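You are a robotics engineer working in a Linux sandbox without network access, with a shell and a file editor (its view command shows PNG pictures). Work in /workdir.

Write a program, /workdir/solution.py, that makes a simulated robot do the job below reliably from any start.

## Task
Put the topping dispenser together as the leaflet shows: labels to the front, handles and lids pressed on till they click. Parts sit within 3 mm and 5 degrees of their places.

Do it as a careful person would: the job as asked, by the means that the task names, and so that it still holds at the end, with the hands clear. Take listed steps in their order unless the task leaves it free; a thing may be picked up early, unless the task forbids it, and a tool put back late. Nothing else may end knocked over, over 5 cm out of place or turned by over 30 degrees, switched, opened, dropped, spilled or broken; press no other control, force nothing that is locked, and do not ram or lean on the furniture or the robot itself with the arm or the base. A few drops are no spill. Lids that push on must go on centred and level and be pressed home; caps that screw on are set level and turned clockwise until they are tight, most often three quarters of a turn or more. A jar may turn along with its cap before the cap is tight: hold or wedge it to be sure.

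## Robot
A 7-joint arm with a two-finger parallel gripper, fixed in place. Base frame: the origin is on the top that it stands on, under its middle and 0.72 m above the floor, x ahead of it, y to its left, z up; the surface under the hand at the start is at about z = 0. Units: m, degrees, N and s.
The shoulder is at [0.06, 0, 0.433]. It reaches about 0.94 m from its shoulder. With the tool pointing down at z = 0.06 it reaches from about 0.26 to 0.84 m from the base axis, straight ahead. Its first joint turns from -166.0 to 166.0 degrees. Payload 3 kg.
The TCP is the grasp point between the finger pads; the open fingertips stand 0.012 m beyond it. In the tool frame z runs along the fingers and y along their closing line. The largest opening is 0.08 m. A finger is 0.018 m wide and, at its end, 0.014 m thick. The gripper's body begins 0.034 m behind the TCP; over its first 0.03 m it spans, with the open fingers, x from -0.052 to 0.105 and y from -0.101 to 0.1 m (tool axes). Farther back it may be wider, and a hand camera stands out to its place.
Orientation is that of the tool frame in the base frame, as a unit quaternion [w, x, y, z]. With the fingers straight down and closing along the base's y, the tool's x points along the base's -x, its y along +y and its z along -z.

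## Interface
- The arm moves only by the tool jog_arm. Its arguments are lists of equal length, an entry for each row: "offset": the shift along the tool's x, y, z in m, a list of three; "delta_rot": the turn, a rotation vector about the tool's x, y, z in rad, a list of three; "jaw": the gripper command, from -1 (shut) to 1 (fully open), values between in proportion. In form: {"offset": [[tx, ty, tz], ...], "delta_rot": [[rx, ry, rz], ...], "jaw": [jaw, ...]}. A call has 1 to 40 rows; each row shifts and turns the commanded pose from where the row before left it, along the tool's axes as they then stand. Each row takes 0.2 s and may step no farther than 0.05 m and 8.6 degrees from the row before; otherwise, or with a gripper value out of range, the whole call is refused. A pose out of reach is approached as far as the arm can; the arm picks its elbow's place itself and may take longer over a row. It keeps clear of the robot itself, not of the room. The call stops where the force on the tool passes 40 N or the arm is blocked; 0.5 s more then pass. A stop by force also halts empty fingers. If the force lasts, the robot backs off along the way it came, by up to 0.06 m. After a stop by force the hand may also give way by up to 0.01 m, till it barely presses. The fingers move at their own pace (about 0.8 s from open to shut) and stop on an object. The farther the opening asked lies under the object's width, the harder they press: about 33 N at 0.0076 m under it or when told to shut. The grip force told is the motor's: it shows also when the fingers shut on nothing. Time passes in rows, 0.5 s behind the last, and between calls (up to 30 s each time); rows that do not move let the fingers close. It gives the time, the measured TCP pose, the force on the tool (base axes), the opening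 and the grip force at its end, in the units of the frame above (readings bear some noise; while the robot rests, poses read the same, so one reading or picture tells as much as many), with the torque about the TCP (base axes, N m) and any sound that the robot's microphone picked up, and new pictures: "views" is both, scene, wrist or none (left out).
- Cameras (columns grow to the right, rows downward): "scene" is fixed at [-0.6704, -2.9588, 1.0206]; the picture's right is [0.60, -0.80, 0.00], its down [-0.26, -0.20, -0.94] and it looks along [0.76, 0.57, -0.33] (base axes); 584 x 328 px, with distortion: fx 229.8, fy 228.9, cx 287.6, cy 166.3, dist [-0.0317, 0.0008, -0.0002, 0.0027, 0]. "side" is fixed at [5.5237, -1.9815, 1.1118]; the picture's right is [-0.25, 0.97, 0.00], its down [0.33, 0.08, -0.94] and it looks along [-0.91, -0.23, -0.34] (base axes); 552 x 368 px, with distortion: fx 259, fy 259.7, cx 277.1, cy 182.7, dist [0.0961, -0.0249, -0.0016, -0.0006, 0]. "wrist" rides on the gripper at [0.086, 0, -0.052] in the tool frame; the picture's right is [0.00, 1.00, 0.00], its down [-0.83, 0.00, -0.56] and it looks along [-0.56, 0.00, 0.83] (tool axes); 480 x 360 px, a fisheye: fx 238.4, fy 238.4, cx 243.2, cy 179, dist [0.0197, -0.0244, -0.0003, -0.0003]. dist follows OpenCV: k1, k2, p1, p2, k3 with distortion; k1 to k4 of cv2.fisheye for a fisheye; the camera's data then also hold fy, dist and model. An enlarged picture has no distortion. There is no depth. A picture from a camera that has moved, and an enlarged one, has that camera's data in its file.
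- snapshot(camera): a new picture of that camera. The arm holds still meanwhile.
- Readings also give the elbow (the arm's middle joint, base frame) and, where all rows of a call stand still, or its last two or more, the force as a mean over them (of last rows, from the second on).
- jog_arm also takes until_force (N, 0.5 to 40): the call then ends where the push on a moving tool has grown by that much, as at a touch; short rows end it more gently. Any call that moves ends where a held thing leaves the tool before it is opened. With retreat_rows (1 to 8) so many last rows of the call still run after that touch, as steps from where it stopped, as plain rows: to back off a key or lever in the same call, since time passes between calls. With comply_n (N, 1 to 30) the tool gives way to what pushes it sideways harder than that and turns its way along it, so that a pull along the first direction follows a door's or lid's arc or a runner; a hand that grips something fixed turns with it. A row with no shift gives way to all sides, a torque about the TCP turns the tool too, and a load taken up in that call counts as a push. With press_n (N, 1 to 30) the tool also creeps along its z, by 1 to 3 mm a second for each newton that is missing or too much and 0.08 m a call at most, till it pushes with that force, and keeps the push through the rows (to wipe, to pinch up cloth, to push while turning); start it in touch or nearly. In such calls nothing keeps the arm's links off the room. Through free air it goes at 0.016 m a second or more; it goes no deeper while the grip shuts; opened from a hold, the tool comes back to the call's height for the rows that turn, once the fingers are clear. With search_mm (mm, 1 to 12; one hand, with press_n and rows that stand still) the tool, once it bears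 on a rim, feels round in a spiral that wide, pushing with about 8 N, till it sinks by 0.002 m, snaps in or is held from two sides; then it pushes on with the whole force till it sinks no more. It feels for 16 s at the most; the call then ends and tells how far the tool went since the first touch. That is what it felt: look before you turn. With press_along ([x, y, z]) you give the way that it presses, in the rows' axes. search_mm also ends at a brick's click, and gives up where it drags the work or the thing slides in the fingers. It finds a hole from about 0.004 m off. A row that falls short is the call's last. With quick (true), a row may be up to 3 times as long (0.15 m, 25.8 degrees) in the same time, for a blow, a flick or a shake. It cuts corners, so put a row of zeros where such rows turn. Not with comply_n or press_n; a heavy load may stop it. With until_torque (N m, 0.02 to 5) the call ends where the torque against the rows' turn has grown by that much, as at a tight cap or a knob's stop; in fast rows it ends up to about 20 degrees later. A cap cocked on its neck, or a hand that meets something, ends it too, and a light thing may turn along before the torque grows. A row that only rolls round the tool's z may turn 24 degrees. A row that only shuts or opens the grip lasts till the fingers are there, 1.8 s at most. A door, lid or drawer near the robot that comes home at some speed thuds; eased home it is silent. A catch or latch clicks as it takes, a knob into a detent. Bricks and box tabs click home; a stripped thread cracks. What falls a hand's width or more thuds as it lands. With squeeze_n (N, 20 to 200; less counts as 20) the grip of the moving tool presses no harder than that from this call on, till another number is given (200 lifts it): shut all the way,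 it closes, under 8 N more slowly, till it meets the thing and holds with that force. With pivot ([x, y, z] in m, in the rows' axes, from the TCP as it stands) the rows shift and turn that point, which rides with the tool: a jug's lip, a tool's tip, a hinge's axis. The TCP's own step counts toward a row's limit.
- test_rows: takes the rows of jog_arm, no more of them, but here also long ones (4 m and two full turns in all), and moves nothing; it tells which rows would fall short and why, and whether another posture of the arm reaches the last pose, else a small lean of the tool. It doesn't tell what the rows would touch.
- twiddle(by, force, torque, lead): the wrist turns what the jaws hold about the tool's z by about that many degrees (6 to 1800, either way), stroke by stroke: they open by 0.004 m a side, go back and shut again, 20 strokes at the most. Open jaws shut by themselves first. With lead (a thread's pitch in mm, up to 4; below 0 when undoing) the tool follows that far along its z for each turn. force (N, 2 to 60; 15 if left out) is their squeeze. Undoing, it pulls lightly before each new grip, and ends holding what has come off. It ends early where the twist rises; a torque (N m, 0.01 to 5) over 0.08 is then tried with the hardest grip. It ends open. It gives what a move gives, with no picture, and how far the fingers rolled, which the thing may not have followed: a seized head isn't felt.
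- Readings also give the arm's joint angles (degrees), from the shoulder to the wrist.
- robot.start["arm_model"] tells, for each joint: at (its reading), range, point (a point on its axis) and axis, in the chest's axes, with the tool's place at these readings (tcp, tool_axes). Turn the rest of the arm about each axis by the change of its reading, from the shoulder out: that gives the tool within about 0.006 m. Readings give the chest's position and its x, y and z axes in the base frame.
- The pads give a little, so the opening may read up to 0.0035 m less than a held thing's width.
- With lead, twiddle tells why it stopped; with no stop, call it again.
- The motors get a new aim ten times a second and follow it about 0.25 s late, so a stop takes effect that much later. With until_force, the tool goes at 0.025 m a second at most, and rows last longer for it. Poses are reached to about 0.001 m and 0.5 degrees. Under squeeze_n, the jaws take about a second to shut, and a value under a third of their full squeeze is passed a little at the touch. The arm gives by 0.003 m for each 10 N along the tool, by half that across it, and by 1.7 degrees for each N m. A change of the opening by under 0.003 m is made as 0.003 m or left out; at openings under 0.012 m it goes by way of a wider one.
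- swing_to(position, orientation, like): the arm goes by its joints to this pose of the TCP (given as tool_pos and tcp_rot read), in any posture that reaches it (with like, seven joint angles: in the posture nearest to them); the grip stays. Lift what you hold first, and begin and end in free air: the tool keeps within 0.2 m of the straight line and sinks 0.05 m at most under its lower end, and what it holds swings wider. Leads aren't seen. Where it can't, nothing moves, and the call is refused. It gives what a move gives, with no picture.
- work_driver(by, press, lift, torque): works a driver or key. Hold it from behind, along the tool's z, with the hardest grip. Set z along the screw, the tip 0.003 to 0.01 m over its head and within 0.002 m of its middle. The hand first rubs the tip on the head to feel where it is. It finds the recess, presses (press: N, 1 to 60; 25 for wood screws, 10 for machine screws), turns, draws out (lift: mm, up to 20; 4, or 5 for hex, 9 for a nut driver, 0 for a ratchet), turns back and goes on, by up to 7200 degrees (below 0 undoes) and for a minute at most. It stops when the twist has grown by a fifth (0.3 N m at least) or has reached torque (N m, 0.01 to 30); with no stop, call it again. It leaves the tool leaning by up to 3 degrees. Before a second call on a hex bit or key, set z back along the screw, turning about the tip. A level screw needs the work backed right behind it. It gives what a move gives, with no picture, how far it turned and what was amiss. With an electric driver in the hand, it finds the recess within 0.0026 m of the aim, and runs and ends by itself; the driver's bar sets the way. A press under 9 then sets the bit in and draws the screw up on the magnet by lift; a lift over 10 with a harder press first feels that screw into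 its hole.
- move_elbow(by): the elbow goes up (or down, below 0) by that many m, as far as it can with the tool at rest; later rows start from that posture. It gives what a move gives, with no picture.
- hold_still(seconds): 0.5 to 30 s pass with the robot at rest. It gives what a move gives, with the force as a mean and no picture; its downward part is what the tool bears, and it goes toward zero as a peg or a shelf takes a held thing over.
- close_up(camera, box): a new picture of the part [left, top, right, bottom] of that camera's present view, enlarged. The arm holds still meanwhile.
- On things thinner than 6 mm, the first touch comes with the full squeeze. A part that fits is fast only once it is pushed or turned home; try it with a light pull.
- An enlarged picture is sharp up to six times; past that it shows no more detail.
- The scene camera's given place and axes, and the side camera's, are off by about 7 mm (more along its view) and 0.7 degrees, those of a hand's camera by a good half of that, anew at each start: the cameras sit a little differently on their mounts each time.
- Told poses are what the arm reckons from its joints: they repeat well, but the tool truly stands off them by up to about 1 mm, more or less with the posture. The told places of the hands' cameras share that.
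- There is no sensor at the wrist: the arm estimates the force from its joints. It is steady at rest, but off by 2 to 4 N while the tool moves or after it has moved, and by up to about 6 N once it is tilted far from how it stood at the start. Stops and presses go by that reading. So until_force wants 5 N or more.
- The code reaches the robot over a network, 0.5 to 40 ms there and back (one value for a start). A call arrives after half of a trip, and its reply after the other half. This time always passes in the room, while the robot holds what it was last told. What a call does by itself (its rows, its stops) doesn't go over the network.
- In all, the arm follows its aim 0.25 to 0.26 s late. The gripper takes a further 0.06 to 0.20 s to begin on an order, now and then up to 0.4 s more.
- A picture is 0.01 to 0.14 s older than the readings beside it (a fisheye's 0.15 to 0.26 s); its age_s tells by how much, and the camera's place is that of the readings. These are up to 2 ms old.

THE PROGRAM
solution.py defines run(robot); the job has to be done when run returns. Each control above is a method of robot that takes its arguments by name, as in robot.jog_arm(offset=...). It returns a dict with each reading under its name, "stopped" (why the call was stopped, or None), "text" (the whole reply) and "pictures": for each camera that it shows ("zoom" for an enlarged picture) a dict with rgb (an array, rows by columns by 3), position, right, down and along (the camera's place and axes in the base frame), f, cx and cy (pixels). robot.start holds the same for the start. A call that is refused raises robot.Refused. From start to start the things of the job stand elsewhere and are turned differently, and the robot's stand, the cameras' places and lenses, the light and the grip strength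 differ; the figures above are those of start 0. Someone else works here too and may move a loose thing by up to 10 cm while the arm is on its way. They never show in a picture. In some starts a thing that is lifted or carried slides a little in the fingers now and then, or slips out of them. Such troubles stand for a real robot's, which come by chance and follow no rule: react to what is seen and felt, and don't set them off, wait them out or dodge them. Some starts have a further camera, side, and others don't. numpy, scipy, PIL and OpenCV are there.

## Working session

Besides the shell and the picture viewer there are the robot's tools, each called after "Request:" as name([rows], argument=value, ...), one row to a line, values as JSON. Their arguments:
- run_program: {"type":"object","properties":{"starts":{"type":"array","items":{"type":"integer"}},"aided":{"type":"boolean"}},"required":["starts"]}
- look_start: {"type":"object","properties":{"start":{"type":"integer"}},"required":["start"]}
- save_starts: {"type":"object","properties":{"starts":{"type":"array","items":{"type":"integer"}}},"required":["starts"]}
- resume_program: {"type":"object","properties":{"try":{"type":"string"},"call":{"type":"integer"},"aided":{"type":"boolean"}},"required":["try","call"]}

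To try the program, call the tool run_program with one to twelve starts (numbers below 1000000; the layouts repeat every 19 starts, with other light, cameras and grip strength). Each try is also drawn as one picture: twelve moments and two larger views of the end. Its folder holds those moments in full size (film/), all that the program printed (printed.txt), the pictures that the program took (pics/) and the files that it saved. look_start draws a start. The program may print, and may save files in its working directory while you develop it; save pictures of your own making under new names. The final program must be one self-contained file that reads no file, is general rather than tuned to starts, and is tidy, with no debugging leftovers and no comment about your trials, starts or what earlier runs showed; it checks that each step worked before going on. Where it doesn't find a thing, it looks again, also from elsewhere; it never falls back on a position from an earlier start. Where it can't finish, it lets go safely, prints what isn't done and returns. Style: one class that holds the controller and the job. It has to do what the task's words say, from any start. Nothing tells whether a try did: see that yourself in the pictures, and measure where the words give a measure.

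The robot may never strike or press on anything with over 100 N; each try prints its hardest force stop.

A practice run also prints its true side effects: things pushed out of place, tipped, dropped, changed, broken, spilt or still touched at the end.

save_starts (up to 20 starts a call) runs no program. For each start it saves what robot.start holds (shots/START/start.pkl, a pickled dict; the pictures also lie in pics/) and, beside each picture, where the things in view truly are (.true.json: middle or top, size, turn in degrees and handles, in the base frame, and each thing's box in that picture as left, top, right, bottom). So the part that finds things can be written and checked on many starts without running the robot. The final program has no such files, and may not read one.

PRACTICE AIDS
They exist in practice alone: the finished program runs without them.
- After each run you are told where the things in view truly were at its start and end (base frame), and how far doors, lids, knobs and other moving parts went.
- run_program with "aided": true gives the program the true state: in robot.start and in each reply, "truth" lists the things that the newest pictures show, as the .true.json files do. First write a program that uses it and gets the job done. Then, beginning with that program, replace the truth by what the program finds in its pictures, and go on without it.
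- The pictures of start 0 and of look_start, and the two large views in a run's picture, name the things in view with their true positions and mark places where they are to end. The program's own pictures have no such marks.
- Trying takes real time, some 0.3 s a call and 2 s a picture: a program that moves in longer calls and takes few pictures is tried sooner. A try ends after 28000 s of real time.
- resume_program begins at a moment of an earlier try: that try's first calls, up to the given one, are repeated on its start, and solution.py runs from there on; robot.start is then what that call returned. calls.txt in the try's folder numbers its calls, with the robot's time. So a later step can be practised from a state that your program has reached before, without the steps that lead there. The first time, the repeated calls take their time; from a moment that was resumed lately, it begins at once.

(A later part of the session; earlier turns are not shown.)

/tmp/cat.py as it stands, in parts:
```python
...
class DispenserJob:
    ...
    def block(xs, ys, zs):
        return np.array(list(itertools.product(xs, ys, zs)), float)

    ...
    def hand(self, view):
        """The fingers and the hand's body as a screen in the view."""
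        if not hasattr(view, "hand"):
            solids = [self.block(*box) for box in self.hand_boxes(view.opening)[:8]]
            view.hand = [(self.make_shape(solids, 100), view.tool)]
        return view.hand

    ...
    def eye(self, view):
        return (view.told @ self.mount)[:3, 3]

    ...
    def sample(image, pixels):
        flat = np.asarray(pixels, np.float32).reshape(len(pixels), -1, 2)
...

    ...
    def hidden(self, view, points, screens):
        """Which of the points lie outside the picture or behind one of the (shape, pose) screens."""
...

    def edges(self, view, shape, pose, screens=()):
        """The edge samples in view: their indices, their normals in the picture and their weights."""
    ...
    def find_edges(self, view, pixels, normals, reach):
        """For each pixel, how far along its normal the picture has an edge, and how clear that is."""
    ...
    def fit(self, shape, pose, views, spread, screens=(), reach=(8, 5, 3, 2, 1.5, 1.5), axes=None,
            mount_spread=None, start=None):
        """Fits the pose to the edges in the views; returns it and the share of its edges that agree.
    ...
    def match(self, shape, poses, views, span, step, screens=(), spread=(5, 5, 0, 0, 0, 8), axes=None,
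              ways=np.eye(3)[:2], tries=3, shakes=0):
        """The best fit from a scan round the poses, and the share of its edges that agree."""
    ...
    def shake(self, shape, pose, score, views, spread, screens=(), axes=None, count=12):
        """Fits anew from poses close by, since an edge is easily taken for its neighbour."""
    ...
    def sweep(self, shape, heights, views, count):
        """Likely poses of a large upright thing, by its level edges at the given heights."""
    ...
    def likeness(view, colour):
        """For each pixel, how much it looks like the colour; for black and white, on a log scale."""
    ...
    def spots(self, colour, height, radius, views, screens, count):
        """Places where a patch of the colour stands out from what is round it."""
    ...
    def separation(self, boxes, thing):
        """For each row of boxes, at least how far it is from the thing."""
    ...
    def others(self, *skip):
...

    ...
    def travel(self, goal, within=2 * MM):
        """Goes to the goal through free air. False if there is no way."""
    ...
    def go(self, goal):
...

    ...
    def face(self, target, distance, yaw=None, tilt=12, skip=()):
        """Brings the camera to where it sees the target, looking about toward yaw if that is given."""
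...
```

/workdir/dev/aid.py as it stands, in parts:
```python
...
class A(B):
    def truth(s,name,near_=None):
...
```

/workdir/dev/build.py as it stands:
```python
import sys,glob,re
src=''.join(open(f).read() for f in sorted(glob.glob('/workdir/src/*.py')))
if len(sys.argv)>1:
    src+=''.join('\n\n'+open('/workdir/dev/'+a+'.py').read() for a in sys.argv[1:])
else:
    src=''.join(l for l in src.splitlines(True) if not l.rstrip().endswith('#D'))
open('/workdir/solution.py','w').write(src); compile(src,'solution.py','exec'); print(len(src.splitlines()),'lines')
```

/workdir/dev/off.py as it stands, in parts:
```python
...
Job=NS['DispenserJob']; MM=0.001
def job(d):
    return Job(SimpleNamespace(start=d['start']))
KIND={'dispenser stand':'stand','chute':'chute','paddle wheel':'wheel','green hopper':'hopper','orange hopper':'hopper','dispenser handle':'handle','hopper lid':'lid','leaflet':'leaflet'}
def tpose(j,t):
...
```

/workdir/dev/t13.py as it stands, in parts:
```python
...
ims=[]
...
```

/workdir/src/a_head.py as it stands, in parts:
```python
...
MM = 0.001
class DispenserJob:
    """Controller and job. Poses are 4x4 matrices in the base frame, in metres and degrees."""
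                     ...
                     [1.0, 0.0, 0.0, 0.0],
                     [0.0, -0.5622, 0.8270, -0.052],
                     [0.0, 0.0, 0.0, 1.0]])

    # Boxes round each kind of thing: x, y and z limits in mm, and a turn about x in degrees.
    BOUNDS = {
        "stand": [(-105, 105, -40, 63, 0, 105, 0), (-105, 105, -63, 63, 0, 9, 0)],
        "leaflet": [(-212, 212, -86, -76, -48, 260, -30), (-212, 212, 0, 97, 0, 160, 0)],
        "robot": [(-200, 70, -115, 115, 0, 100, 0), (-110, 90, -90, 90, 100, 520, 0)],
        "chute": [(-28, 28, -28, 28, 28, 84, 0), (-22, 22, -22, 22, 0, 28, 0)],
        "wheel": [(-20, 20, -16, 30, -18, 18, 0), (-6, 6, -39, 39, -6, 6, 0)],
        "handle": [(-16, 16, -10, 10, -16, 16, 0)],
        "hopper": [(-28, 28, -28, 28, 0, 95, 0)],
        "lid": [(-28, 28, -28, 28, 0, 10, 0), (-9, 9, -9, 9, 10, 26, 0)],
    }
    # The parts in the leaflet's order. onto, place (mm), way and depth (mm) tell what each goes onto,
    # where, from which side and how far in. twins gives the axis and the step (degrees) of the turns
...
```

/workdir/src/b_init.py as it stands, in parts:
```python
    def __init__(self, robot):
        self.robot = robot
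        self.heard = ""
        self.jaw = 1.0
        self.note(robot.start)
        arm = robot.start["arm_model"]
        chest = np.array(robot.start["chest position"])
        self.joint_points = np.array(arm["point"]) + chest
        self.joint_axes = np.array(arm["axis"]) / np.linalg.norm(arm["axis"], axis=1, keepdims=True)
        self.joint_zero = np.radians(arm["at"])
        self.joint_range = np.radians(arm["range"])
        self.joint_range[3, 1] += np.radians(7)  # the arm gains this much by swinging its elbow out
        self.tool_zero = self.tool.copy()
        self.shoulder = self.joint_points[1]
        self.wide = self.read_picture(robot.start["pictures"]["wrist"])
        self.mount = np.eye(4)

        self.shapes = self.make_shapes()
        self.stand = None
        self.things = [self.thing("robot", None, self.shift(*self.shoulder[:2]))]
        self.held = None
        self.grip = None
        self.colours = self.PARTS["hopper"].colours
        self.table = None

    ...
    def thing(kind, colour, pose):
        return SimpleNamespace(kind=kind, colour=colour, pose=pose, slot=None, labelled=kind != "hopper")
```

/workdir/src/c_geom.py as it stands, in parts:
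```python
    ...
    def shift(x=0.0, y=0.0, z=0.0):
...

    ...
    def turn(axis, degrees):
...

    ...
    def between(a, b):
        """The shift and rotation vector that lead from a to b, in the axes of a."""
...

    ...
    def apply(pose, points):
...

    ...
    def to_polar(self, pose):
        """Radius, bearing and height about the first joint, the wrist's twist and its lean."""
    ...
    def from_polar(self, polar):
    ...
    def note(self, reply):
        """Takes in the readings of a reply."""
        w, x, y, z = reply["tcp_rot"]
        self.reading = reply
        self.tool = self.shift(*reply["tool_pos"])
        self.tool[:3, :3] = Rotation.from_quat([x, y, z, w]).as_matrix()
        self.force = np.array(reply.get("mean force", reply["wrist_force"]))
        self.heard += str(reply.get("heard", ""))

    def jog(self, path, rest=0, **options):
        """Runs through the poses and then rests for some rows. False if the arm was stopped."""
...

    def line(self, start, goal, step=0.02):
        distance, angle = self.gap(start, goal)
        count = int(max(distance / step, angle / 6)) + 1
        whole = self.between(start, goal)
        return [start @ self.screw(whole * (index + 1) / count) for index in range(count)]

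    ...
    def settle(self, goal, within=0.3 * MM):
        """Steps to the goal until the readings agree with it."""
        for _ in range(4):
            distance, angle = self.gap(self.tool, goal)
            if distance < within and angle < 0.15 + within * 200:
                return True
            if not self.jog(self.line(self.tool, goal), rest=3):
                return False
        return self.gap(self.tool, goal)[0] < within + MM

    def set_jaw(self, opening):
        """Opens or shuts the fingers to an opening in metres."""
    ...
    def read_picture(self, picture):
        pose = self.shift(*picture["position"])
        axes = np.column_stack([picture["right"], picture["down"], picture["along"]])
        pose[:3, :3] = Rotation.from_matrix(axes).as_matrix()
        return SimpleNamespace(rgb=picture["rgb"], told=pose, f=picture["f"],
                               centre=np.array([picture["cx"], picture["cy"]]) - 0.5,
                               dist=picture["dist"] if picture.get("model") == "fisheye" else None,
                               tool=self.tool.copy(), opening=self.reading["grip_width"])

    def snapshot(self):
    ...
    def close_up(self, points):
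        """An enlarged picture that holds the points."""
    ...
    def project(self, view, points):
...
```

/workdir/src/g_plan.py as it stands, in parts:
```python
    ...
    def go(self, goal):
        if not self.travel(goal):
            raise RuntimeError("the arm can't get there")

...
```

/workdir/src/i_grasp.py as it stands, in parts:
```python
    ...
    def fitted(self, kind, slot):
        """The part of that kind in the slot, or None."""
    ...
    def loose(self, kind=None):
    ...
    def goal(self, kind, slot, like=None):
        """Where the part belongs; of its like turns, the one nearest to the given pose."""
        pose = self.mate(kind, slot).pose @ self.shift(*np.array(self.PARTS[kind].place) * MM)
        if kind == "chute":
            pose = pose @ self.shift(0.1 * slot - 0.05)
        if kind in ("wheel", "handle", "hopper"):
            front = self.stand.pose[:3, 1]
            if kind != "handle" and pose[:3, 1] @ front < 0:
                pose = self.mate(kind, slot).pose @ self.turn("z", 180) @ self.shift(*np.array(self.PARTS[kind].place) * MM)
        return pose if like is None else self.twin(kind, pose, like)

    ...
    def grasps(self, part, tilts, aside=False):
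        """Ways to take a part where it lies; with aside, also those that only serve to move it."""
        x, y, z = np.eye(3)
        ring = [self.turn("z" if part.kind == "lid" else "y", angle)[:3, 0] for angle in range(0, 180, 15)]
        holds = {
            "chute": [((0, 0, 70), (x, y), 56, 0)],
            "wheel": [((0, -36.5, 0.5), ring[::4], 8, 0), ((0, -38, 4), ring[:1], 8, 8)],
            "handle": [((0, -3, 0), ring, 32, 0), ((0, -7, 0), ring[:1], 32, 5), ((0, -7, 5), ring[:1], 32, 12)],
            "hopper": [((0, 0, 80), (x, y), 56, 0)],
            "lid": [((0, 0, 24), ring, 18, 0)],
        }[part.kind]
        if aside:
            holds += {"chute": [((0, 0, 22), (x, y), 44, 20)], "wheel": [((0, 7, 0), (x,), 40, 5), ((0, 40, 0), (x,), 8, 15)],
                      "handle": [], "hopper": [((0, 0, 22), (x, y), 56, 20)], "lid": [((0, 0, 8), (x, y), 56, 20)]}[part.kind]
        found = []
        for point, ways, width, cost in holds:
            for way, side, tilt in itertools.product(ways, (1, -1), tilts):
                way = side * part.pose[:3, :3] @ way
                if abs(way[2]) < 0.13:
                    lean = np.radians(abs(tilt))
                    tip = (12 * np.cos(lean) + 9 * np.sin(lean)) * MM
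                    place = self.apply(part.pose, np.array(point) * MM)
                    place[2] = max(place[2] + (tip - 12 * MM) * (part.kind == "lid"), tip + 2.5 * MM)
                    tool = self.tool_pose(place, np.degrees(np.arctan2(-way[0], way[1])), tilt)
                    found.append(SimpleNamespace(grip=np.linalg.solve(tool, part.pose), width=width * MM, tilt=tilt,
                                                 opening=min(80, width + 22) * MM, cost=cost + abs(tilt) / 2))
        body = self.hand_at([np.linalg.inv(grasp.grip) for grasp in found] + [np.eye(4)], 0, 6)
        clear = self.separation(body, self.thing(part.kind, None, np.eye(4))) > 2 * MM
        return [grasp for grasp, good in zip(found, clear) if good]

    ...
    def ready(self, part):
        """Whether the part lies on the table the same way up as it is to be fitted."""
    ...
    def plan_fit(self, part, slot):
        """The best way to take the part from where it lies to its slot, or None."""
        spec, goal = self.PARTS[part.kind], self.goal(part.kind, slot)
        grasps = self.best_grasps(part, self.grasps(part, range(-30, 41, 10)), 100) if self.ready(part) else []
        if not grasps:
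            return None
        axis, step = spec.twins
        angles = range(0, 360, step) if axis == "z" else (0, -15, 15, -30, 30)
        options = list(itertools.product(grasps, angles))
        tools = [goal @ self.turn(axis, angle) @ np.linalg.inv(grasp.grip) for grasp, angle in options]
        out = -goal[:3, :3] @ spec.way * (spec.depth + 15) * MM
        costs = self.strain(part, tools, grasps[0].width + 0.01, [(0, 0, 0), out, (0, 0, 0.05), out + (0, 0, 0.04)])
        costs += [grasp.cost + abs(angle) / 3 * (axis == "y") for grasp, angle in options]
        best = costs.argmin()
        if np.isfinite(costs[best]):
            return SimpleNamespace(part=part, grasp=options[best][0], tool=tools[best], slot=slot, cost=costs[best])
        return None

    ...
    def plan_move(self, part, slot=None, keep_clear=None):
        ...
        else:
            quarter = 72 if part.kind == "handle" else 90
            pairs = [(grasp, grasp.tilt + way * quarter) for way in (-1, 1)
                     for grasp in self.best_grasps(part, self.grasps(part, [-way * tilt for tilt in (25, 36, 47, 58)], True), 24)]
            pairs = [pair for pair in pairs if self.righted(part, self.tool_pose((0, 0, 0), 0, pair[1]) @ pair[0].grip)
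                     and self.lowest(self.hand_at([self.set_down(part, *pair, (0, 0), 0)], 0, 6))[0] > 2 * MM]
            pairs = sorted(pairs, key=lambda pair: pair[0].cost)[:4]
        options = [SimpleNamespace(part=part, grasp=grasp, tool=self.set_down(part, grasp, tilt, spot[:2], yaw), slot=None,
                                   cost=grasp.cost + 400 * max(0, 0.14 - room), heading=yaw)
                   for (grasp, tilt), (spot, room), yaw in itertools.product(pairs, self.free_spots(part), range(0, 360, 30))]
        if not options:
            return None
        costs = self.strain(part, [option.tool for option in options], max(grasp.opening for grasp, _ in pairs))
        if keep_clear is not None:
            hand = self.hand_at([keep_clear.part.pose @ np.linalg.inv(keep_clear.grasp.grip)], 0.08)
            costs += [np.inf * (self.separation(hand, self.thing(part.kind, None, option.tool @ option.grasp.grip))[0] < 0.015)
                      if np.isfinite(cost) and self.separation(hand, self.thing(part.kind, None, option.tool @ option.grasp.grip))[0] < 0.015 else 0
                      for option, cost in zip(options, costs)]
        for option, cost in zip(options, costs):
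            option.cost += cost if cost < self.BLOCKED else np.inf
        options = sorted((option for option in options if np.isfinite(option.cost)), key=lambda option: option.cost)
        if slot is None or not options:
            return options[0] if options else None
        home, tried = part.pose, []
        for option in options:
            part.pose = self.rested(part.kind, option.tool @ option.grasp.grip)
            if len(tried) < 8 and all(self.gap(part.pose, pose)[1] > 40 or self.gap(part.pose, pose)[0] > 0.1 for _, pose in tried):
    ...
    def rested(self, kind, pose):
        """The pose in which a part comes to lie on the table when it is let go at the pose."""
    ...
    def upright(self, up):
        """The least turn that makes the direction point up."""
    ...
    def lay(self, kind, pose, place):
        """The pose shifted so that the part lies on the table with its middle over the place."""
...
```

View /tmp/a.png

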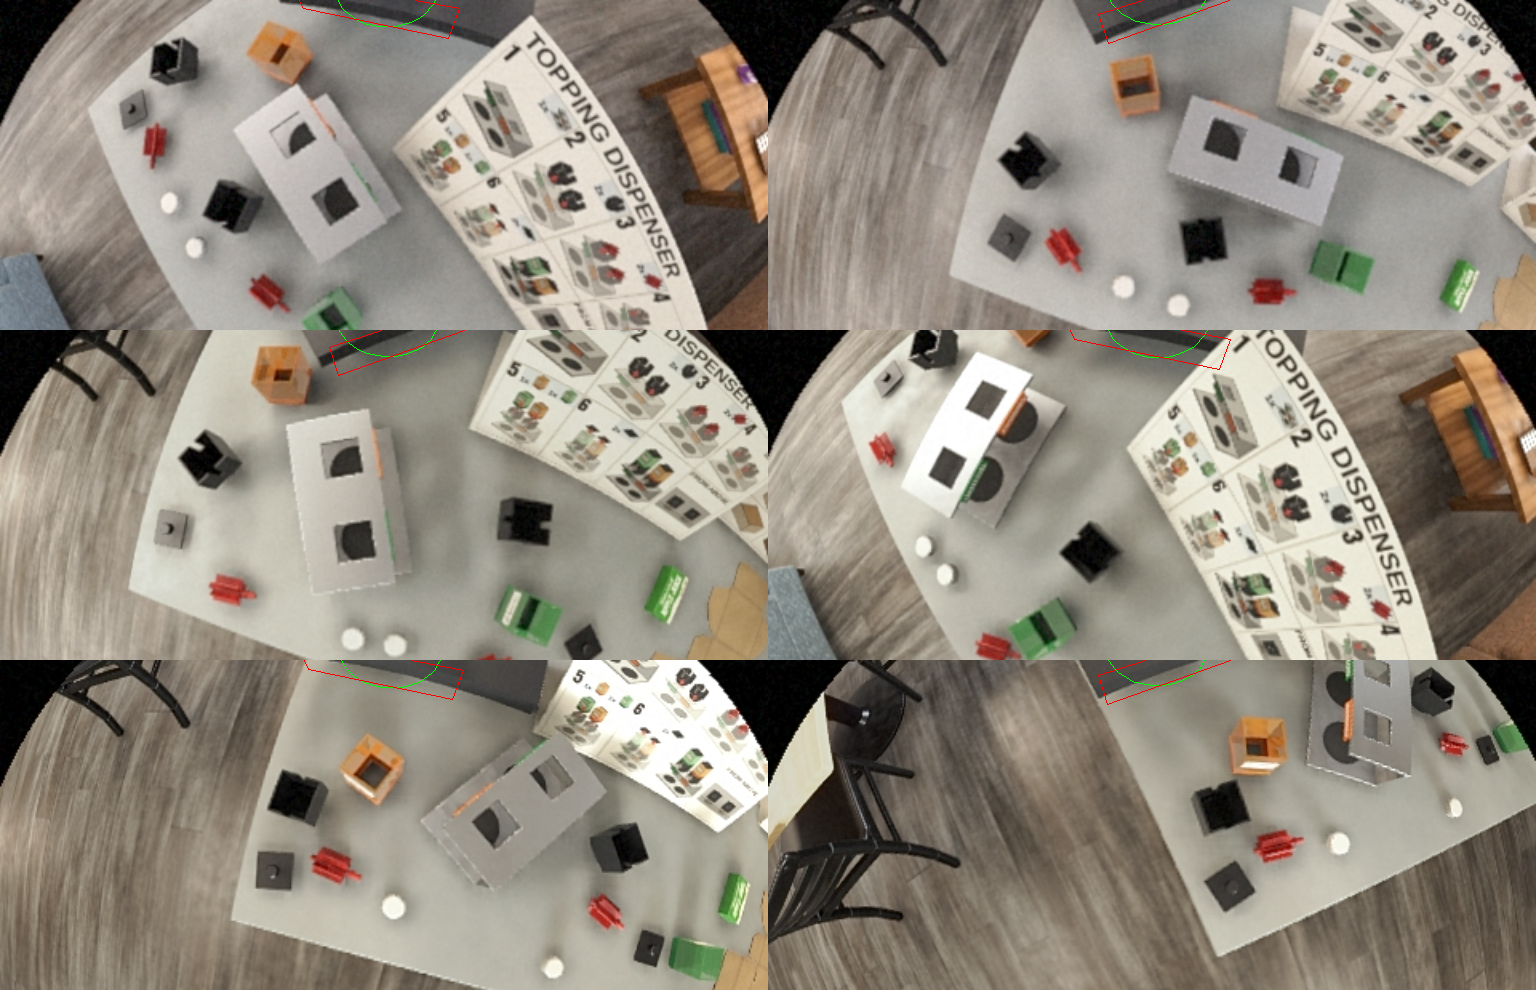

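View /workdir/runs/015_start1/film.png

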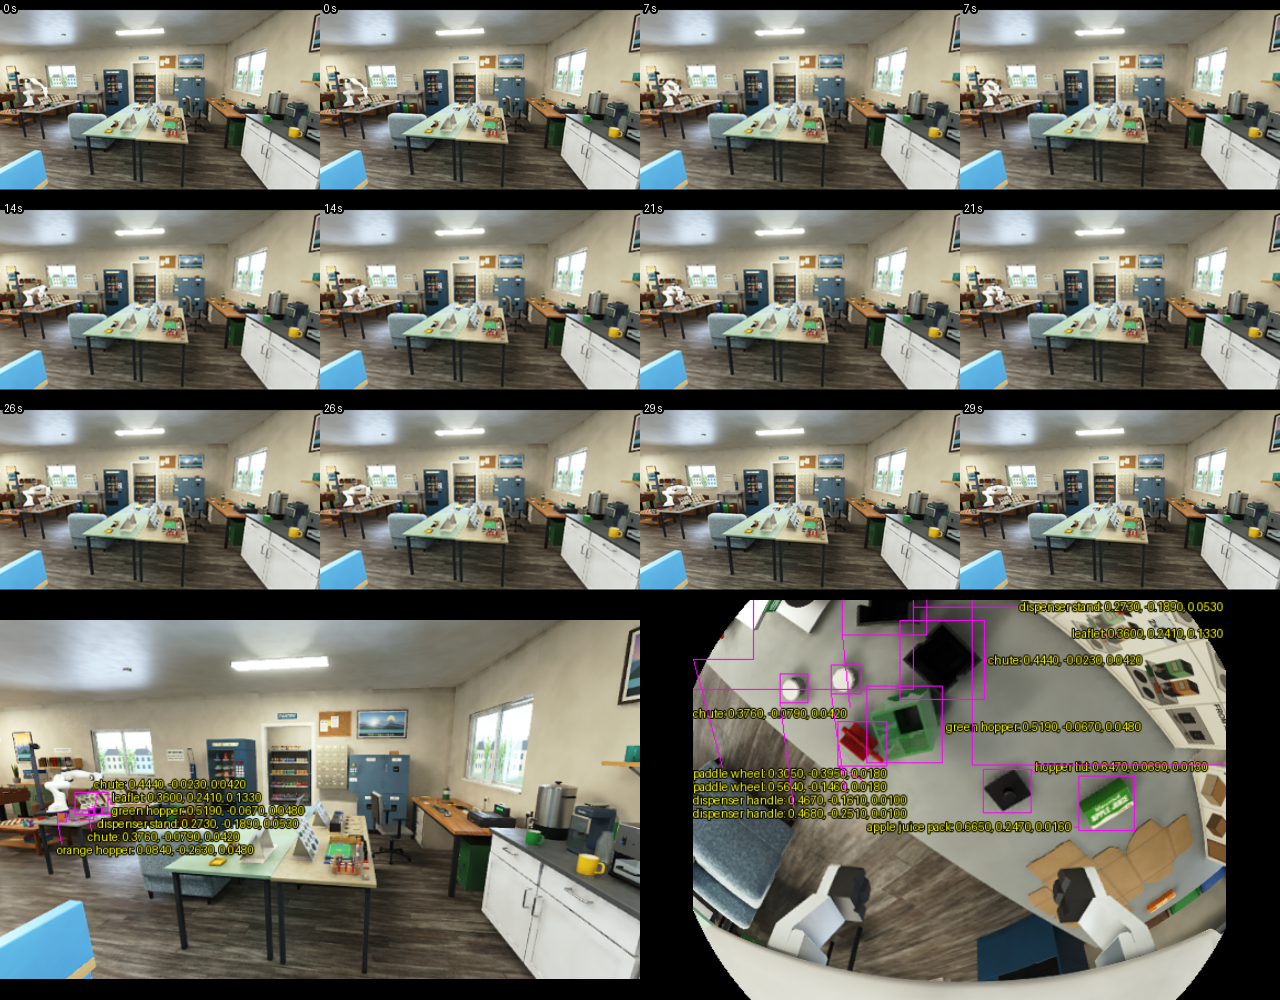

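```bash
cd /workdir; cat > dev/sub.py <<'EOF'
def sub(f,a,b,n=1):
    f='/workdir/src/'+f
    s=open(f).read(); assert a in s,(f,a); open(f,'w').write(s.replace(a,b,n))
EOF
python3 - <<'EOF'
import sys; sys.path.insert(0,'dev')
from sub import sub
sub('a_head.py','''[(-200, 70, -115, 115, 0, 100, 0), (-110, 90, -90, 90, 100, 520, 0)],''','''[(-200, 68, -150, 200, 0, 100, 0), (-150, 78, -35, 35, 100, 520, 0),
                  (-150, 62, -62, 62, 100, 520, 0), (-150, 35, -90, 90, 100, 520, 0)],''')
sub('i_grasp.py','((0, -38, 4), ring[:1], 8, 8)]','((0, -39.5, 5), ring[:1], 8, 15)]')
sub('i_grasp.py','[(0, 0, 0), out, (0, 0, 0.05), out + (0, 0, 0.04)]','[(0, 0, 0), out, (0, 0, 0.05), out + (0, 0, 0.025)]')
sub('i_grasp.py','''            costs += [np.inf * (self.separation(hand, self.thing(part.kind, None, option.tool @ option.grasp.grip))[0] < 0.015)
                      if np.isfinite(cost) and self.separation(hand, self.thing(part.kind, None, option.tool @ option.grasp.grip))[0] < 0.015 else 0
                      for option, cost in zip(options, costs)]
''','''            for index in np.flatnonzero(np.isfinite(costs)):
                placed = self.thing(part.kind, None, options[index].tool @ options[index].grasp.grip)
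                costs[index] += self.BLOCKED * (self.separation(hand, placed)[0] < 0.015)
''')
sub('i_grasp.py','''        if kind == "chute":
            pose = pose @ self.shift(0.1 * slot - 0.05)
        if kind in ("wheel", "handle", "hopper"):
            front = self.stand.pose[:3, 1]
            if kind != "handle" and pose[:3, 1] @ front < 0:
                pose = self.mate(kind, slot).pose @ self.turn("z", 180) @ self.shift(*np.array(self.PARTS[kind].place) * MM)
''','''        if kind == "chute":
            pose = pose @ self.shift(0.1 * slot - 0.05)
''')
sub('i_grasp.py',', heading=yaw)',')')
sub('c_geom.py','''    def line(self, start, goal, step=0.02):''','''    def move(self, path, rest=0, **options):
        if not self.jog(path, rest, **options):
            raise RuntimeError("the arm was stopped")

    def line(self, start, goal, step=0.02):''')
sub('c_geom.py','''            if not self.jog(self.line(self.tool, goal), rest=3):
                return False
''','''            self.move(self.line(self.tool, goal), rest=3)
''')
sub('c_geom.py','''        self.heard += str(reply.get("heard", ""))
''','''        self.heard += str(reply.get("heard", ""))
        if "heard" in reply["text"] or reply["stopped"]: self.log("  *", reply.get("heard"), str(reply["stopped"])[:90], self.force)  #D
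''')
EOF
cat > src/h_look.py <<'EOF'

    # ---------------------------------------------------------------- looking

    def overview(self, radius=0.36, offset=0):
        """Wide pictures of the whole table from high above."""
        bearings = np.array([-65, -25, 15, 55, 95]) + offset
        views = []
        for bearing in bearings[::1 if self.to_polar(self.tool)[1] < 15 else -1]:
            camera = self.from_polar([radius, bearing, 0.56, 0, 0, 0]) @ self.turn("y", 22)
            if self.travel(camera @ self.shift(*-self.LENS[:3, 3]), 0.01):
                views.append(self.snapshot())
        return views

    def showing(self, views, point, screens=()):
        return [view for view in views if not self.hidden(view, point[None], [*screens, *self.hand(view)])[0]]

    def middle(self, thing):
        return self.apply(thing.pose, self.shapes[thing.kind].middle)

    def outline(self, thing, margin):
        """Points round a thing, for an enlarged picture of it."""
        corners = self.apply(thing.pose, self.shapes[thing.kind].corners)
        return np.vstack([corners + margin * way for way in (*np.eye(3)[:2], *-np.eye(3)[:2])])

    def search_large(self, kind, views, heights, turns, span, count):
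        """Fits of the stand or a leaflet at the places that are most like it, the best first."""
        shape, fits = self.shapes[kind], []
        for pose in self.sweep(shape, heights, views, count):
            seen = self.showing(views, self.apply(pose, shape.middle))
            if seen:
                fits.append(self.match(shape, [pose @ self.turn("z", turn) for turn in turns], seen, span, 0.004, tries=2))
        self.log(kind, [(pose[:2, 3], agree) for pose, agree in fits])  #D
        return sorted(fits, key=lambda entry: -entry[1])

    def survey(self):
        """Finds the stand and the leaflets, measures the camera's place on the hand and finds the parts."""
        views = [self.wide]
        for radius, offset in ((0.36, 0), (0.46, -20), (0.3, 20)):
            views += self.overview(radius, offset)
            fits = self.search_large("stand", views, [0.1045], (0, 180), 0.028, 2)
            if fits and fits[0][1] > 0.35:
                break
        else:
            raise RuntimeError("the stand isn't to be seen")
        self.stand = self.thing("stand", None, fits[0][0])
        self.things.append(self.stand)
        for pose, agree in self.search_large("leaflet", views, [0, 0.265], (-2, 0, 2), 0.06, 4):
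            boxes = self.boxes("leaflet", [pose])
            if agree > 0.55 and min(self.separation(boxes, thing)[0] for thing in self.things[1:]) > -0.03:
                self.things.append(self.thing("leaflet", None, pose))
        self.calibrate(views)
        for leaflet in self.things[2:]:
            leaflet.pose = self.fit(self.shapes["leaflet"], leaflet.pose, views, (10, 10, 0, 0, 0, 2))[0]
        self.find_parts(views, upright=True)
        self.find_missing()
        self.table = ConvexHull([thing.pose[:2, 3] for thing in self.things if thing.kind != "leaflet"]).equations

    def calibrate(self, wide):
        """Fits the camera's place on the hand to pictures of the stand from all sides."""
        stand, shape, views = self.stand, self.shapes["stand"], []
        top = self.apply(stand.pose, np.array([0, 0, 0.1]))
        bearing = self.to_polar(stand.pose @ self.DOWN)[1]
        for twist in (-80, 0, 80, 170):
            if self.face(top, 0.28, bearing + twist, skip=[stand]):
                views.append(self.close_up(self.outline(stand, 0.02)))
        spread, mount = (10, 10, 0, 0, 0, 5), (8, 8, 8, 1, 1, 1)
        pose, agree = self.fit(shape, stand.pose, views, spread, self.screens(stand),
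                               (20, 14, 10, 8, 5, 3, 2, 1.5, 1.5, 1.5), mount_spread=mount)
        self.log("calibrate", len(views), agree, self.between(np.eye(4), self.mount) * 1000)  #D
        stand.pose, agree = self.fit(shape, pose, views + wide, spread, self.screens(stand),
                                     (3, 3, 2, 2, 1.5, 1.5, 1.5), mount_spread=mount)
        self.log("calibrate", agree, self.between(np.eye(4), self.mount) * 1000, self.truth(stand))  #D
        strips = [self.apply(stand.pose, self.block(x + np.arange(-25, 26, 5), [-40], (87, 93, 99)) * MM) for x in (-50, 50)]
        votes = 0.0
        for view, (strip, sign) in itertools.product(views + wide, zip(strips, (1, -1))):
            first, second = (self.likeness(view, colour) for colour in self.colours)
            seen = ~self.hidden(view, strip, self.screens())
            votes += sign * (seen * self.sample(first - second, self.project(view, strip[None]))).sum()
        self.log("strips", votes)  #D
        if votes < 0:
            self.colours = self.colours[::-1]

    def lying(self, kind, upright):
        """The ways in which a part may lie on the table."""
        rests = np.array(self.PARTS[kind].rests, float)
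        if upright:
            rests = rests[1:2] if kind == "handle" else rests[:1]
        return [self.upright(up) for up in rests]

    def match_part(self, kind, place, rests, views, screens, span, fine):
        """The best fit of a part that lies in one of the rests near the place."""
        shape, fits = self.shapes[kind], []
        for rest in rests:
            on_end = abs(rest[2, 1 if kind == "handle" else 2]) > 0.9 and kind != "wheel"
            period = 180 if not on_end else 1 if kind == "handle" else 90
            spread = (5, 5, 0.3 * fine, 0, 0, 8 * (period > 1))
            poses = [self.lay(kind, self.turn("z", yaw) @ rest, place) for yaw in range(0, period, 6 if fine else 15)]
            pose, agree = self.match(shape, poses, views, span, 0.002 if fine else 0.003, screens, spread, tries=2 + fine)
            fits.append((agree, pose, spread))
            if period == 180 or kind == "chute":
                other = self.lay(kind, self.turn("z", period) @ pose, self.apply(pose, shape.middle)[:2])
                fits.append((*self.match(shape, [other], views, 0.008, 0.002, screens, spread)[::-1], spread))
        fits = sorted(fits, key=lambda entry: -entry[0])[:1 + fine]
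        return max((self.shake(shape, pose, agree, views, spread, screens, count=8 * fine) for agree, pose, spread in fits),
                   key=lambda entry: entry[1])

    def overlaps(self, part):
        boxes = self.boxes(part.kind, [part.pose])
        return min(self.separation(boxes, thing)[0] for thing in self.others(part)) < -8 * MM

    def missing(self, kind, colour):
        return self.PARTS[kind].colours.count(colour) - sum((thing.kind, thing.colour) == (kind, colour) for thing in self.things)

    def find_parts(self, views, upright):
        """Looks in the wide pictures for the parts that aren't known, and makes sure of each from close by."""
        for kind in ("hopper", "wheel", "chute", "lid", "handle"):
            height, radius = np.array(self.PARTS[kind].patch) * MM
            rests = self.lying(kind, upright)
            for colour in sorted(set(self.PARTS[kind].colours)):
                if not self.missing(kind, colour):
                    continue
                screens, guesses = self.screens(), []
                for place, _ in self.spots(colour, height, radius, views, screens, 25 if colour == "white" else 10):
                    seen = self.showing(views, place, screens)
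                    if seen and not self.overlaps(self.thing("handle", None, self.shift(*place))):
                        pose, agree = self.match_part(kind, place[:2], rests, seen, screens, 0.015, False)
                        tint = np.mean([self.tint(view, self.shapes[kind], pose, colour) for view in seen])
                        guesses.append((agree * tint, self.thing(kind, colour, pose)))
                for score, part in sorted(guesses, key=lambda entry: -entry[0])[:5]:
                    if score > 0.15 and self.missing(kind, colour) and not self.overlaps(part):
                        self.things.append(part)
                        if not self.study(part, rests):
                            self.forget(part)
                        self.log("found", kind, colour, score, self.truth(part))  #D

    def forget(self, part):
        self.things = [thing for thing in self.things if thing is not part]

    def find_missing(self):
        """Looks over the table again, from other places each time, until all parts are known."""
        for radius, offset in ((0.36, 0), (0.46, -20), (0.3, 20), (None, None)):
            lost = [kind for kind, spec in self.PARTS.items() for colour in set(spec.colours) if self.missing(kind, colour)]
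            if not lost or radius is None:
                return not lost
            self.log("missing", lost)  #D
            self.find_parts(self.overview(radius, offset), upright=False)

    def study(self, part, rests, yaw=None):
        """Measures a loose part from close by. False if it isn't there."""
        if not self.face(self.middle(part), 0.25, yaw, 12 if yaw is None else 0, skip=[part]):
            return False
        view = self.close_up(self.outline(part, 0.025))
        pose, agree = self.match_part(part.kind, self.middle(part)[:2], rests, [view], self.screens(part), 0.02, True)
        tint = self.tint(view, self.shapes[part.kind], pose, part.colour)
        self.log("study", part.kind, agree, tint); self.show("study", view, [(part.kind, pose)])  #D
        if agree < 0.45 or tint < 0.4:
            return False
        part.pose, part.view = pose, view
        return not self.overlaps(part)

    def find_label(self, hopper):
        """Looks at the hopper's sides in turn and turns its pose so that the label is on its front."""
        patch = self.block(np.arange(-18, 19, 4), [-28.2], np.arange(51, 70, 3)) * MM
        plain = self.block(np.arange(-18, 19, 4), [-28.2], (28, 34, 40, 80, 86)) * MM
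        sides = [hopper.pose @ self.turn("z", angle) for angle in range(0, 360, 90)]
        pale, view = {}, hopper.view
        for _ in range(5):
            saturation = cv2.cvtColor(view.rgb.astype(np.float32) / 255, cv2.COLOR_RGB2HSV)[..., 1]
            for index, side in enumerate(sides):
                label, rest = self.apply(side, patch), self.apply(side, plain)
                ray = self.eye(view) - label.mean(0)
                seen = ~self.hidden(view, label, [*self.screens(hopper), *self.hand(view)])
                if -side[:3, 1] @ ray > 0.2 * np.linalg.norm(ray) and seen.mean() > 0.6:
                    inner, outer = (np.percentile(self.sample(saturation, self.project(view, points[None])), share)
                                    for points, share in ((label[seen], 35), (rest, 65)))
                    pale[index] = 1 - inner / (outer + 0.02)
            self.log("label", pale)  #D
            if max(pale.values(), default=0) > 0.5 or len(pale) == 4:
                break
            ways = [side[:3, 1] for index, side in enumerate(sides) if index not in pale]
            way = ways[0] + (ways[-1] if abs(ways[0] @ ways[-1]) < 0.5 else 0)
            self.face(self.middle(hopper), 0.22, np.degrees(np.arctan2(way[1], way[0])), -5, skip=[hopper])
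            view = self.close_up(self.outline(hopper, 0.01))
        unseen = [index for index in range(4) if index not in pale]
        if max(pale.values(), default=0) > 0.5:
            hopper.pose = sides[max(pale, key=pale.get)]
        elif len(unseen) == 1:
            hopper.pose = sides[unseen[0]]
        else:
            raise RuntimeError("its label isn't to be seen")
        hopper.labelled = True
        self.log("label", self.truth(hopper))  #D

    def refit(self, thing, pose, view, span, spread, turns=(0,), axes=None, ways=(0, 1), shakes=6):
        """Fits a thing that should be close to the pose; turns are about the axis that is across the ways."""
        axes = np.eye(4) if axes is None else axes
        frame = self.shift(*self.apply(pose, self.shapes[thing.kind].middle))
        frame[:3, :3] = axes[:3, :3]
        poses = [frame @ self.turn("xyz"[3 - sum(ways)], turn) @ np.linalg.solve(frame, pose) for turn in turns]
        return self.match(self.shapes[thing.kind], poses, [view], span, max(span / 10, 0.5 * MM), self.screens(thing),
                          spread, axes, axes[:3, list(ways)].T, 2, shakes)

    def measure_grip(self, view):
        """Measures how the held part sits in the fingers."""
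        part = self.held
        spread = {"wheel": (4, 1, 4, 10, 5, 1), "handle": (4, 1, 4, 0, 5, 1), "lid": (4, 1, 4, 1, 5, 5)}.get(part.kind, (4, 1, 4, 0.5, 5, 0.5))
        pose, agree = self.refit(part, self.tool @ self.grip, view, 0.008, spread, range(-9, 10, 3), self.tool, (0, 2))
        self.log("grip", part.kind, agree, self.delta(self.tool @ self.grip, pose, self.tool), self.truth(part, pose))  #D
        self.grip = np.linalg.solve(self.tool, pose)
        return agree

    def measure_mate(self, mate, view):
        pose, agree = self.refit(mate, mate.pose, view, 0.005, (3, 3, 2, 0, 0, 2))
        self.log("mate", mate.kind, agree, self.delta(mate.pose, pose, self.stand.pose), self.truth(mate, pose))  #D
        mate.pose = pose
        return agree
EOF
cat > src/j_act.py <<'EOF'

    # --------------------------------------------------------------- handling

    def feel(self, goal, force=8, step=0.004):
        """Goes straight toward the goal until something resists. False if something did."""
        return self.jog(self.line(self.tool, goal, step), rest=2, until_force=force)

    def holding(self):
        return self.held is not None and self.reading["grip_width"] > self.width - 4 * MM

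    def take(self, part, grasp):
        """Takes hold of a loose part and lifts it."""
        self.jaw = grasp.opening / 0.04 - 1
        self.go(self.shift(z=0.08) @ part.pose @ np.linalg.inv(grasp.grip))
        view = self.close_up(self.outline(part, 0.015))
        round_one = part.kind == "handle" and not self.ready(part)
        pose, agree = self.refit(part, part.pose, view, 0.012, (5, 5, 0.5, 0, 0, 0 if round_one else 8),
                                 (0,) if round_one else range(-12, 13, 4))
        self.log("take", part.kind, grasp.tilt, agree, self.delta(part.pose, pose), self.truth(part, pose)); self.show("take", view, [(part.kind, pose)])  #D
        if agree < 0.4:
            self.forget(part)
            raise RuntimeError("it isn't where it lay")
        part.pose = pose
        tool = pose @ np.linalg.inv(grasp.grip)
        if not (self.settle(self.shift(z=0.08) @ tool, MM) and self.feel(self.shift(z=2 * MM) @ tool) and self.settle(tool)):
            raise RuntimeError("the hand can't get down to it")
        self.set_jaw(0)
        self.log("width", self.reading["grip_width"], self.force)  #D
        if abs(self.reading["grip_width"] - grasp.width + 0.7 * MM) > 3.5 * MM:
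            self.set_jaw(grasp.opening)
            self.forget(part)
            raise RuntimeError("the fingers missed it")
        self.held, self.grip, self.width = part, grasp.grip, grasp.width
        self.move(self.line(self.tool, self.shift(z=0.05) @ tool, 0.008))

    def let_go(self, opening, rest=0):
        """Opens the fingers and lifts the hand off the part."""
        self.held = None
        self.set_jaw(opening)
        self.move([self.tool] * rest + self.line(self.tool, self.shift(z=0.06) @ self.tool, 0.01), rest=3)

    def held_outline(self):
        return self.outline(self.thing(self.held.kind, None, self.tool @ self.grip), 0.008)

    def put_down(self, plan):
        """Sets the held part on the table as planned."""
        part = self.held
        self.go(self.shift(z=0.04) @ plan.tool)
        view = self.close_up(self.held_outline())
        self.measure_grip(view)
        self.show("put", view, [(part.kind, self.tool @ self.grip)])  #D
        tool = plan.tool
        if self.ready(part):
            pose = tool @ self.grip
            tool = self.rested(part.kind, pose) @ np.linalg.inv(self.grip) if part.kind not in ("wheel", "handle") else tool
        tool = self.shift(z=-self.apply(tool @ self.grip, self.shapes[part.kind].corners)[:, 2].min()) @ tool
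        self.settle(self.shift(z=0.03) @ tool, MM)
        self.feel(self.shift(z=-MM) @ tool, 6, 0.003)
        self.log("put", part.kind, self.delta(tool, self.tool), self.force)  #D
        part.pose = self.rested(part.kind, self.tool @ self.grip)
        self.let_go(self.width + 0.008, 3)

    def align(self, part, slot, like, back):
        """Brings the held part before its place, by a picture that shows both; returns the tool's goal."""
        mate, spec = self.mate(part.kind, slot), self.PARTS[part.kind]
        target = self.thing(part.kind, None, self.goal(part.kind, slot))
        view = self.close_up(np.vstack([self.held_outline(), self.outline(target, 0.02)]))
        self.measure_grip(view)
        if part.kind == "handle":
            chute = self.fitted("chute", slot)
            self.measure_mate(chute, view)
            mate.pose = self.goal("wheel", slot, mate.pose) @ self.shift(y=2.2 * MM)
        else:
            self.measure_mate(mate, view)
        self.show("align", view, [(part.kind, self.tool @ self.grip), (mate.kind, mate.pose)] + [("chute", chute.pose)] * 1 if part.kind == "handle" else [(part.kind, self.tool @ self.grip), (mate.kind, mate.pose)])  #D
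        goal = self.goal(part.kind, slot, like @ self.grip)
        tool = goal @ np.linalg.inv(self.grip)
        way = goal[:3, :3] @ spec.way
        if not self.settle(self.shift(*-way * (spec.depth + back) * MM) @ tool):
            raise RuntimeError("the arm can't get there")
        return tool, way

    def push(self, part, tool, way):
        """Pushes the held part home. False if it didn't get there."""
        self.heard = ""
        self.feel(self.shift(*way * 2 * MM) @ tool, 7 if part.kind == "handle" else 8, 0.002)
        short = (tool[:3, 3] - self.tool[:3, 3]) @ way
        self.log("push", short * 1000, self.delta(tool, self.tool, self.stand.pose), self.force, self.heard, self.truth(part, self.tool @ self.grip, True))  #D
        if part.kind not in ("handle", "lid"):
            return short < 1.5 * MM
        if short > self.PARTS[part.kind].depth * MM - 2.5 * MM:
            return False
        for _ in range(12 if part.kind == "lid" else 3):
            if "snap" in self.heard or -self.force @ way > (42 if part.kind == "lid" else 11):
                break
            self.jog([self.shift(*way * 1.5 * MM) @ self.tool], rest=3)
            self.log("press", (tool[:3, 3] - self.tool[:3, 3]) @ way * 1000, self.force)  #D
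        return "snap" in self.heard

    def seat(self, plan):
        """Fits the held part into its slot and lets go of it."""
        part, spec = self.held, self.PARTS[self.held.kind]
        way = (plan.tool @ self.grip)[:3, :3] @ spec.way
        self.go(self.shift(*-way * (spec.depth + 15) * MM) @ plan.tool)
        self.align(part, plan.slot, plan.tool, 5)
        for attempt in range(4):
            tool, way = self.align(part, plan.slot, plan.tool, 2)
            if self.push(part, tool, way):
                break
            self.move(self.line(self.tool, self.shift(*-way * (spec.depth + 8) * MM) @ tool, 0.004), rest=3)
        else:
            raise RuntimeError("it doesn't go in")
        if part.kind == "handle":
            self.settle(self.shift(*-way * 2.2 * MM) @ tool)
            wheel = self.fitted("wheel", plan.slot)
            wheel.pose = self.goal("wheel", plan.slot, wheel.pose)
        elif part.kind == "lid":
            self.jog(self.line(self.tool, tool), rest=2)
        part.slot = plan.slot
        part.pose = self.goal(part.kind, plan.slot, self.stand.pose if part.kind != "wheel" else self.tool @ self.grip)
        self.let_go(self.width + 0.01)
        self.log("seated", part.kind, self.truth(part, rel=True))  #D

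    # -------------------------------------------------------------------- job

    def recover(self):
        """Frees the hand after a step that failed."""
        self.jog([], rest=3)
        if self.held and not self.holding():
            self.forget(self.held)
            self.held = None
        self.jog(self.line(self.tool, self.shift(z=0.06) @ self.tool, 0.01), rest=2)
        if self.held:
            raise SystemExit

    def install(self, kind, slot):
        """Gets a part of the kind into the slot, clearing the way for it and trying again as needed."""
        for _ in range(8):
            try:
                self.find_missing()
                for hopper in self.loose("hopper") if kind == "hopper" else []:
                    if not hopper.labelled and hopper.colour == self.colours[slot]:
                        self.find_label(hopper)
                plan = self.plan(kind, slot)
                self.log("PLAN", kind, slot, plan.part.kind, "fit" if plan.slot is not None else "move", plan.grasp.tilt, plan.cost, self.to_polar(plan.tool))  #D
                self.take(plan.part, plan.grasp)
                if plan.slot is None:
                    self.put_down(plan)
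                else:
                    self.seat(plan)
                    return
            except RuntimeError as error:
                self.log("ERROR", kind, slot, error)  #D
                self.recover()
        raise RuntimeError(f"no {kind} could be fitted")

    def run(self):
        try:
            self.survey()
            slots = sorted((0, 1), key=lambda slot: self.to_polar(self.goal("chute", slot) @ self.DOWN)[0])
            for kind, slot in itertools.product(self.PARTS, slots):
                self.install(kind, slot)
        except (RuntimeError, SystemExit) as error:
            print("Not done:", error)


def run(robot):
    DispenserJob(robot).run()
EOF
cat > dev/dbg.py <<'EOF'
import time as _time, pickle as _pickle
_KIND={'dispenser stand':'stand','chute':'chute','paddle wheel':'wheel','green hopper':'hopper','orange hopper':'hopper','dispenser handle':'handle','hopper lid':'lid','leaflet':'leaflet'}
_T0=_time.time(); _LOG=open('log.txt','w'); _N=[0]; _TR=[[]]
def _fmt(x):
    if isinstance(x,(float,np.floating)): return '%.3g'%x if abs(x)<1 else '%.2f'%x
    if isinstance(x,np.ndarray): return '['+' '.join(_fmt(float(round(v,3))) for v in x.ravel())+']'
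    if isinstance(x,(list,tuple)): return '('+' '.join(_fmt(v) for v in x)+')'
    if isinstance(x,dict): return '{'+' '.join('%s:%s'%(k,_fmt(v)) for k,v in x.items())+'}'
    return str(x)
def _log(self,*a):
    _LOG.write('%4.0f %4.0f '%(_time.time()-_T0,self.reading.get('clock',0))+' '.join(_fmt(x) for x in a)+'\n'); _LOG.flush()
def _delta(self,a,b,axes=None):
    R=np.eye(3) if axes is None else axes[:3,:3]
    return np.r_[(b[:3,3]-a[:3,3])@R*1000,Rotation.from_matrix(b[:3,:3]@a[:3,:3].T).as_rotvec(degrees=True)@R].round(1)
def _truth(self,thing,pose=None,rel=False):
    pose=thing.pose if pose is None else pose
    c=self.apply(pose,self.shapes[thing.kind].middle)
    ts=[t for t in _TR[0] if _KIND.get(t['name'])==thing.kind]
    if not ts: return 'T-'
    t=min(ts,key=lambda t:np.linalg.norm(t['centre']-c)); yaw=np.degrees(np.arctan2(pose[1,0],pose[0,0]))
    per={'chute':180,'lid':90,'handle':180}.get(thing.kind,360)
    out='T'+_fmt(((c-t['centre'])*1000).round(1))+' y%.1f t%s'%((yaw-t['yaw']+per/2)%per-per/2,t['tilt'])
    st=[u for u in _TR[0] if u['name']=='dispenser stand']
    if rel and st: out+=' rel'+_fmt(((np.array(t['centre'])-[*st[0]['centre'][:2],0])@self.turn('z',st[0]['yaw'])[:3,:3]*1000).round(1))+' %d'%((t['yaw']-st[0]['yaw']+180)%360-180)
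    return out
def _show(self,name,v,items):
    _N[0]+=1; sc=1.5
    im=cv2.resize((255*(v.rgb/255.)**0.6).astype('uint8'),None,fx=sc,fy=sc,interpolation=cv2.INTER_CUBIC)
    for kind,pose in items:
        shape=self.shapes[kind]
        idx,n,w=self.edges(v,shape,pose,[*[(self.shapes[k],p) for k,p in items if p is not pose],*self.hand(v)])
        if not len(idx): continue
        p=self.project(v,self.apply(pose,shape.points[idx])); m,c=self.find_edges(v,p,n,2)
        for q,mm,cc in zip(p,m,c):
            col=(0,255,0) if abs(mm)<0.8 and cc>0.3 else (255,255,0) if abs(mm)<1.5 and cc>0.3 else (255,0,255)
            cv2.circle(im,tuple(int(round(x*8)) for x in (q+0.5)*sc-0.5),10,col,-1,cv2.LINE_AA,3)
    cv2.imwrite('d%03d_%s_%s.jpg'%(_N[0],name,items[0][0]),im[::-1,::-1,::-1])
    keep={k:x for k,x in vars(v).items() if k not in('tones','hand')}
    _pickle.dump(dict(view=keep,items=items,mount=self.mount,grip=self.grip,things=[(t.kind,t.colour,t.pose,t.slot,t is self.held) for t in self.things],truth=_TR[0]),open('d%03d.pkl'%_N[0],'wb'))
    self.log('   pic',_N[0])
class _Spy:
    def __init__(s,r): s.r=r; s.start=r.start; s.Refused=r.Refused; _pickle.dump(r.start,open('start.pkl','wb'))
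    def __getattr__(s,n):
        f=getattr(s.r,n)
        def call(**k):
            out=f(**k)
            if out.get('truth'): _TR[0]=out['truth']
            return out
        return call
DispenserJob.log=_log; DispenserJob.delta=_delta; DispenserJob.truth=_truth; DispenserJob.show=_show
def run(robot):
    try: DispenserJob(_Spy(robot)).run()
    except Exception:
        import traceback; traceback.print_exc(); _LOG.write(traceback.format_exc()); _LOG.flush()
EOF
python3 - <<'EOF'
import sys; sys.path.insert(0,'/workdir/dev')
from sub import sub
sub('b_init.py','''        self.grip = None
''','''        self.grip = None
        self.width = 0.0
''')
sub('b_init.py','labelled=kind != "hopper")','labelled=kind != "hopper", view=None)')
s=open('/workdir/dev/off.py').read()
s=s.replace("def job(d):","Job.log=lambda self,*a:None\ndef job(d):")
open('/workdir/dev/off.py','w').write(s)
EOF
python3 dev/build.py dbg; cd dev;  timeout 550 python3 t13.py 6 18
```

```text
1420 lines
6 CH 10/8 | CH 20/25 | WH 20/68 | mv-wh -10/75 | WH 0/43 | mv-ha -25/128 | HA 20/65 | mv-ha -25/85 | HA 20/28 | FAIL hopper | FAIL hopper | LI 10/29 | LI 0/24 8s
18 CH 10/7 | CH -10/7 | WH 10/101 | WH 0/99 | mv-ha -25/149 | HA 10/91 | mv-ha -25/102 | HA -10/44 | HO 10/5 | HO 30/19 | LI 10/29 | LI 0/24 11s
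```

Request:
run_program(starts=[10], aided=true)

```text
start 10: the program ran to its end; ended at 376 s after 159 calls; force stops 0; side effects: topper knob1 is still touched; picture: runs/016_start10/film.png
truly, at the start (base frame, m): dispenser stand middle [0.327, 0.21, 0.053], turned 94.0 degrees; chute middle [0.394, 0.041, 0.042], turned -118.0 degrees; paddle wheel middle [0.513, 0.047, 0.018], turned 157.0 degrees; green hopper middle [0.282, 0.55, 0.048], turned -178.0 degrees; chute middle [0.32, 0.404, 0.042], turned -114.0 degrees; paddle wheel middle [0.509, 0.301, 0.018], turned 154.0 degrees; orange hopper middle [0.343, -0.072, 0.048], turned 144.0 degrees; dispenser handle middle [0.438, 0.208, 0.01], turned -36.0 degrees; hopper lid middle [0.524, -0.088, 0.013], turned 163.0 degrees; hopper lid middle [0.509, 0.554, 0.013], turned -118.0 degrees; leaflet middle [0.097, 0.474, 0.133], turned 102.0 degrees
truly, at the end (base frame, m): dispenser stand middle [0.327, 0.21, 0.053], turned 94.0 degrees; chute middle [0.322, 0.259, 0.119], turned 93.0 degrees; paddle wheel middle [0.329, 0.26, 0.13], turned 94.0 degrees; green hopper middle [0.282, 0.55, 0.048], turned -178.0 degrees; chute middle [0.328, 0.16, 0.119], turned -86.0 degrees; paddle wheel middle [0.336, 0.16, 0.13], turned 94.0 degrees; orange hopper middle [0.343, -0.072, 0.048], turned 144.0 degrees; dispenser handle middle [0.438, 0.208, 0.01], turned -36.0 degrees; hopper lid middle [0.524, -0.088, 0.013], turned 163.0 degrees; dispenser handle middle [0.481, 0.372, 0.148], turned -26.0 degrees; hopper lid middle [0.509, 0.554, 0.013], turned -118.0 degrees; apple juice pack middle [0.295, 0.695, 0.016], turned 174.0 degrees; leaflet middle [0.097, 0.474, 0.133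], turned 102.0 degrees; breakfast box left inner wall middle [0.446, 0.767, 0.002], turned to 0.0 degrees (shut 90.0, open 0.0)
truly, parts that move: breakfast box left inner wall turns from 90 (shut) to 0 (open) degrees: 0 at the start, 0 to 0 on the way, 0 at the end
Not done:
```

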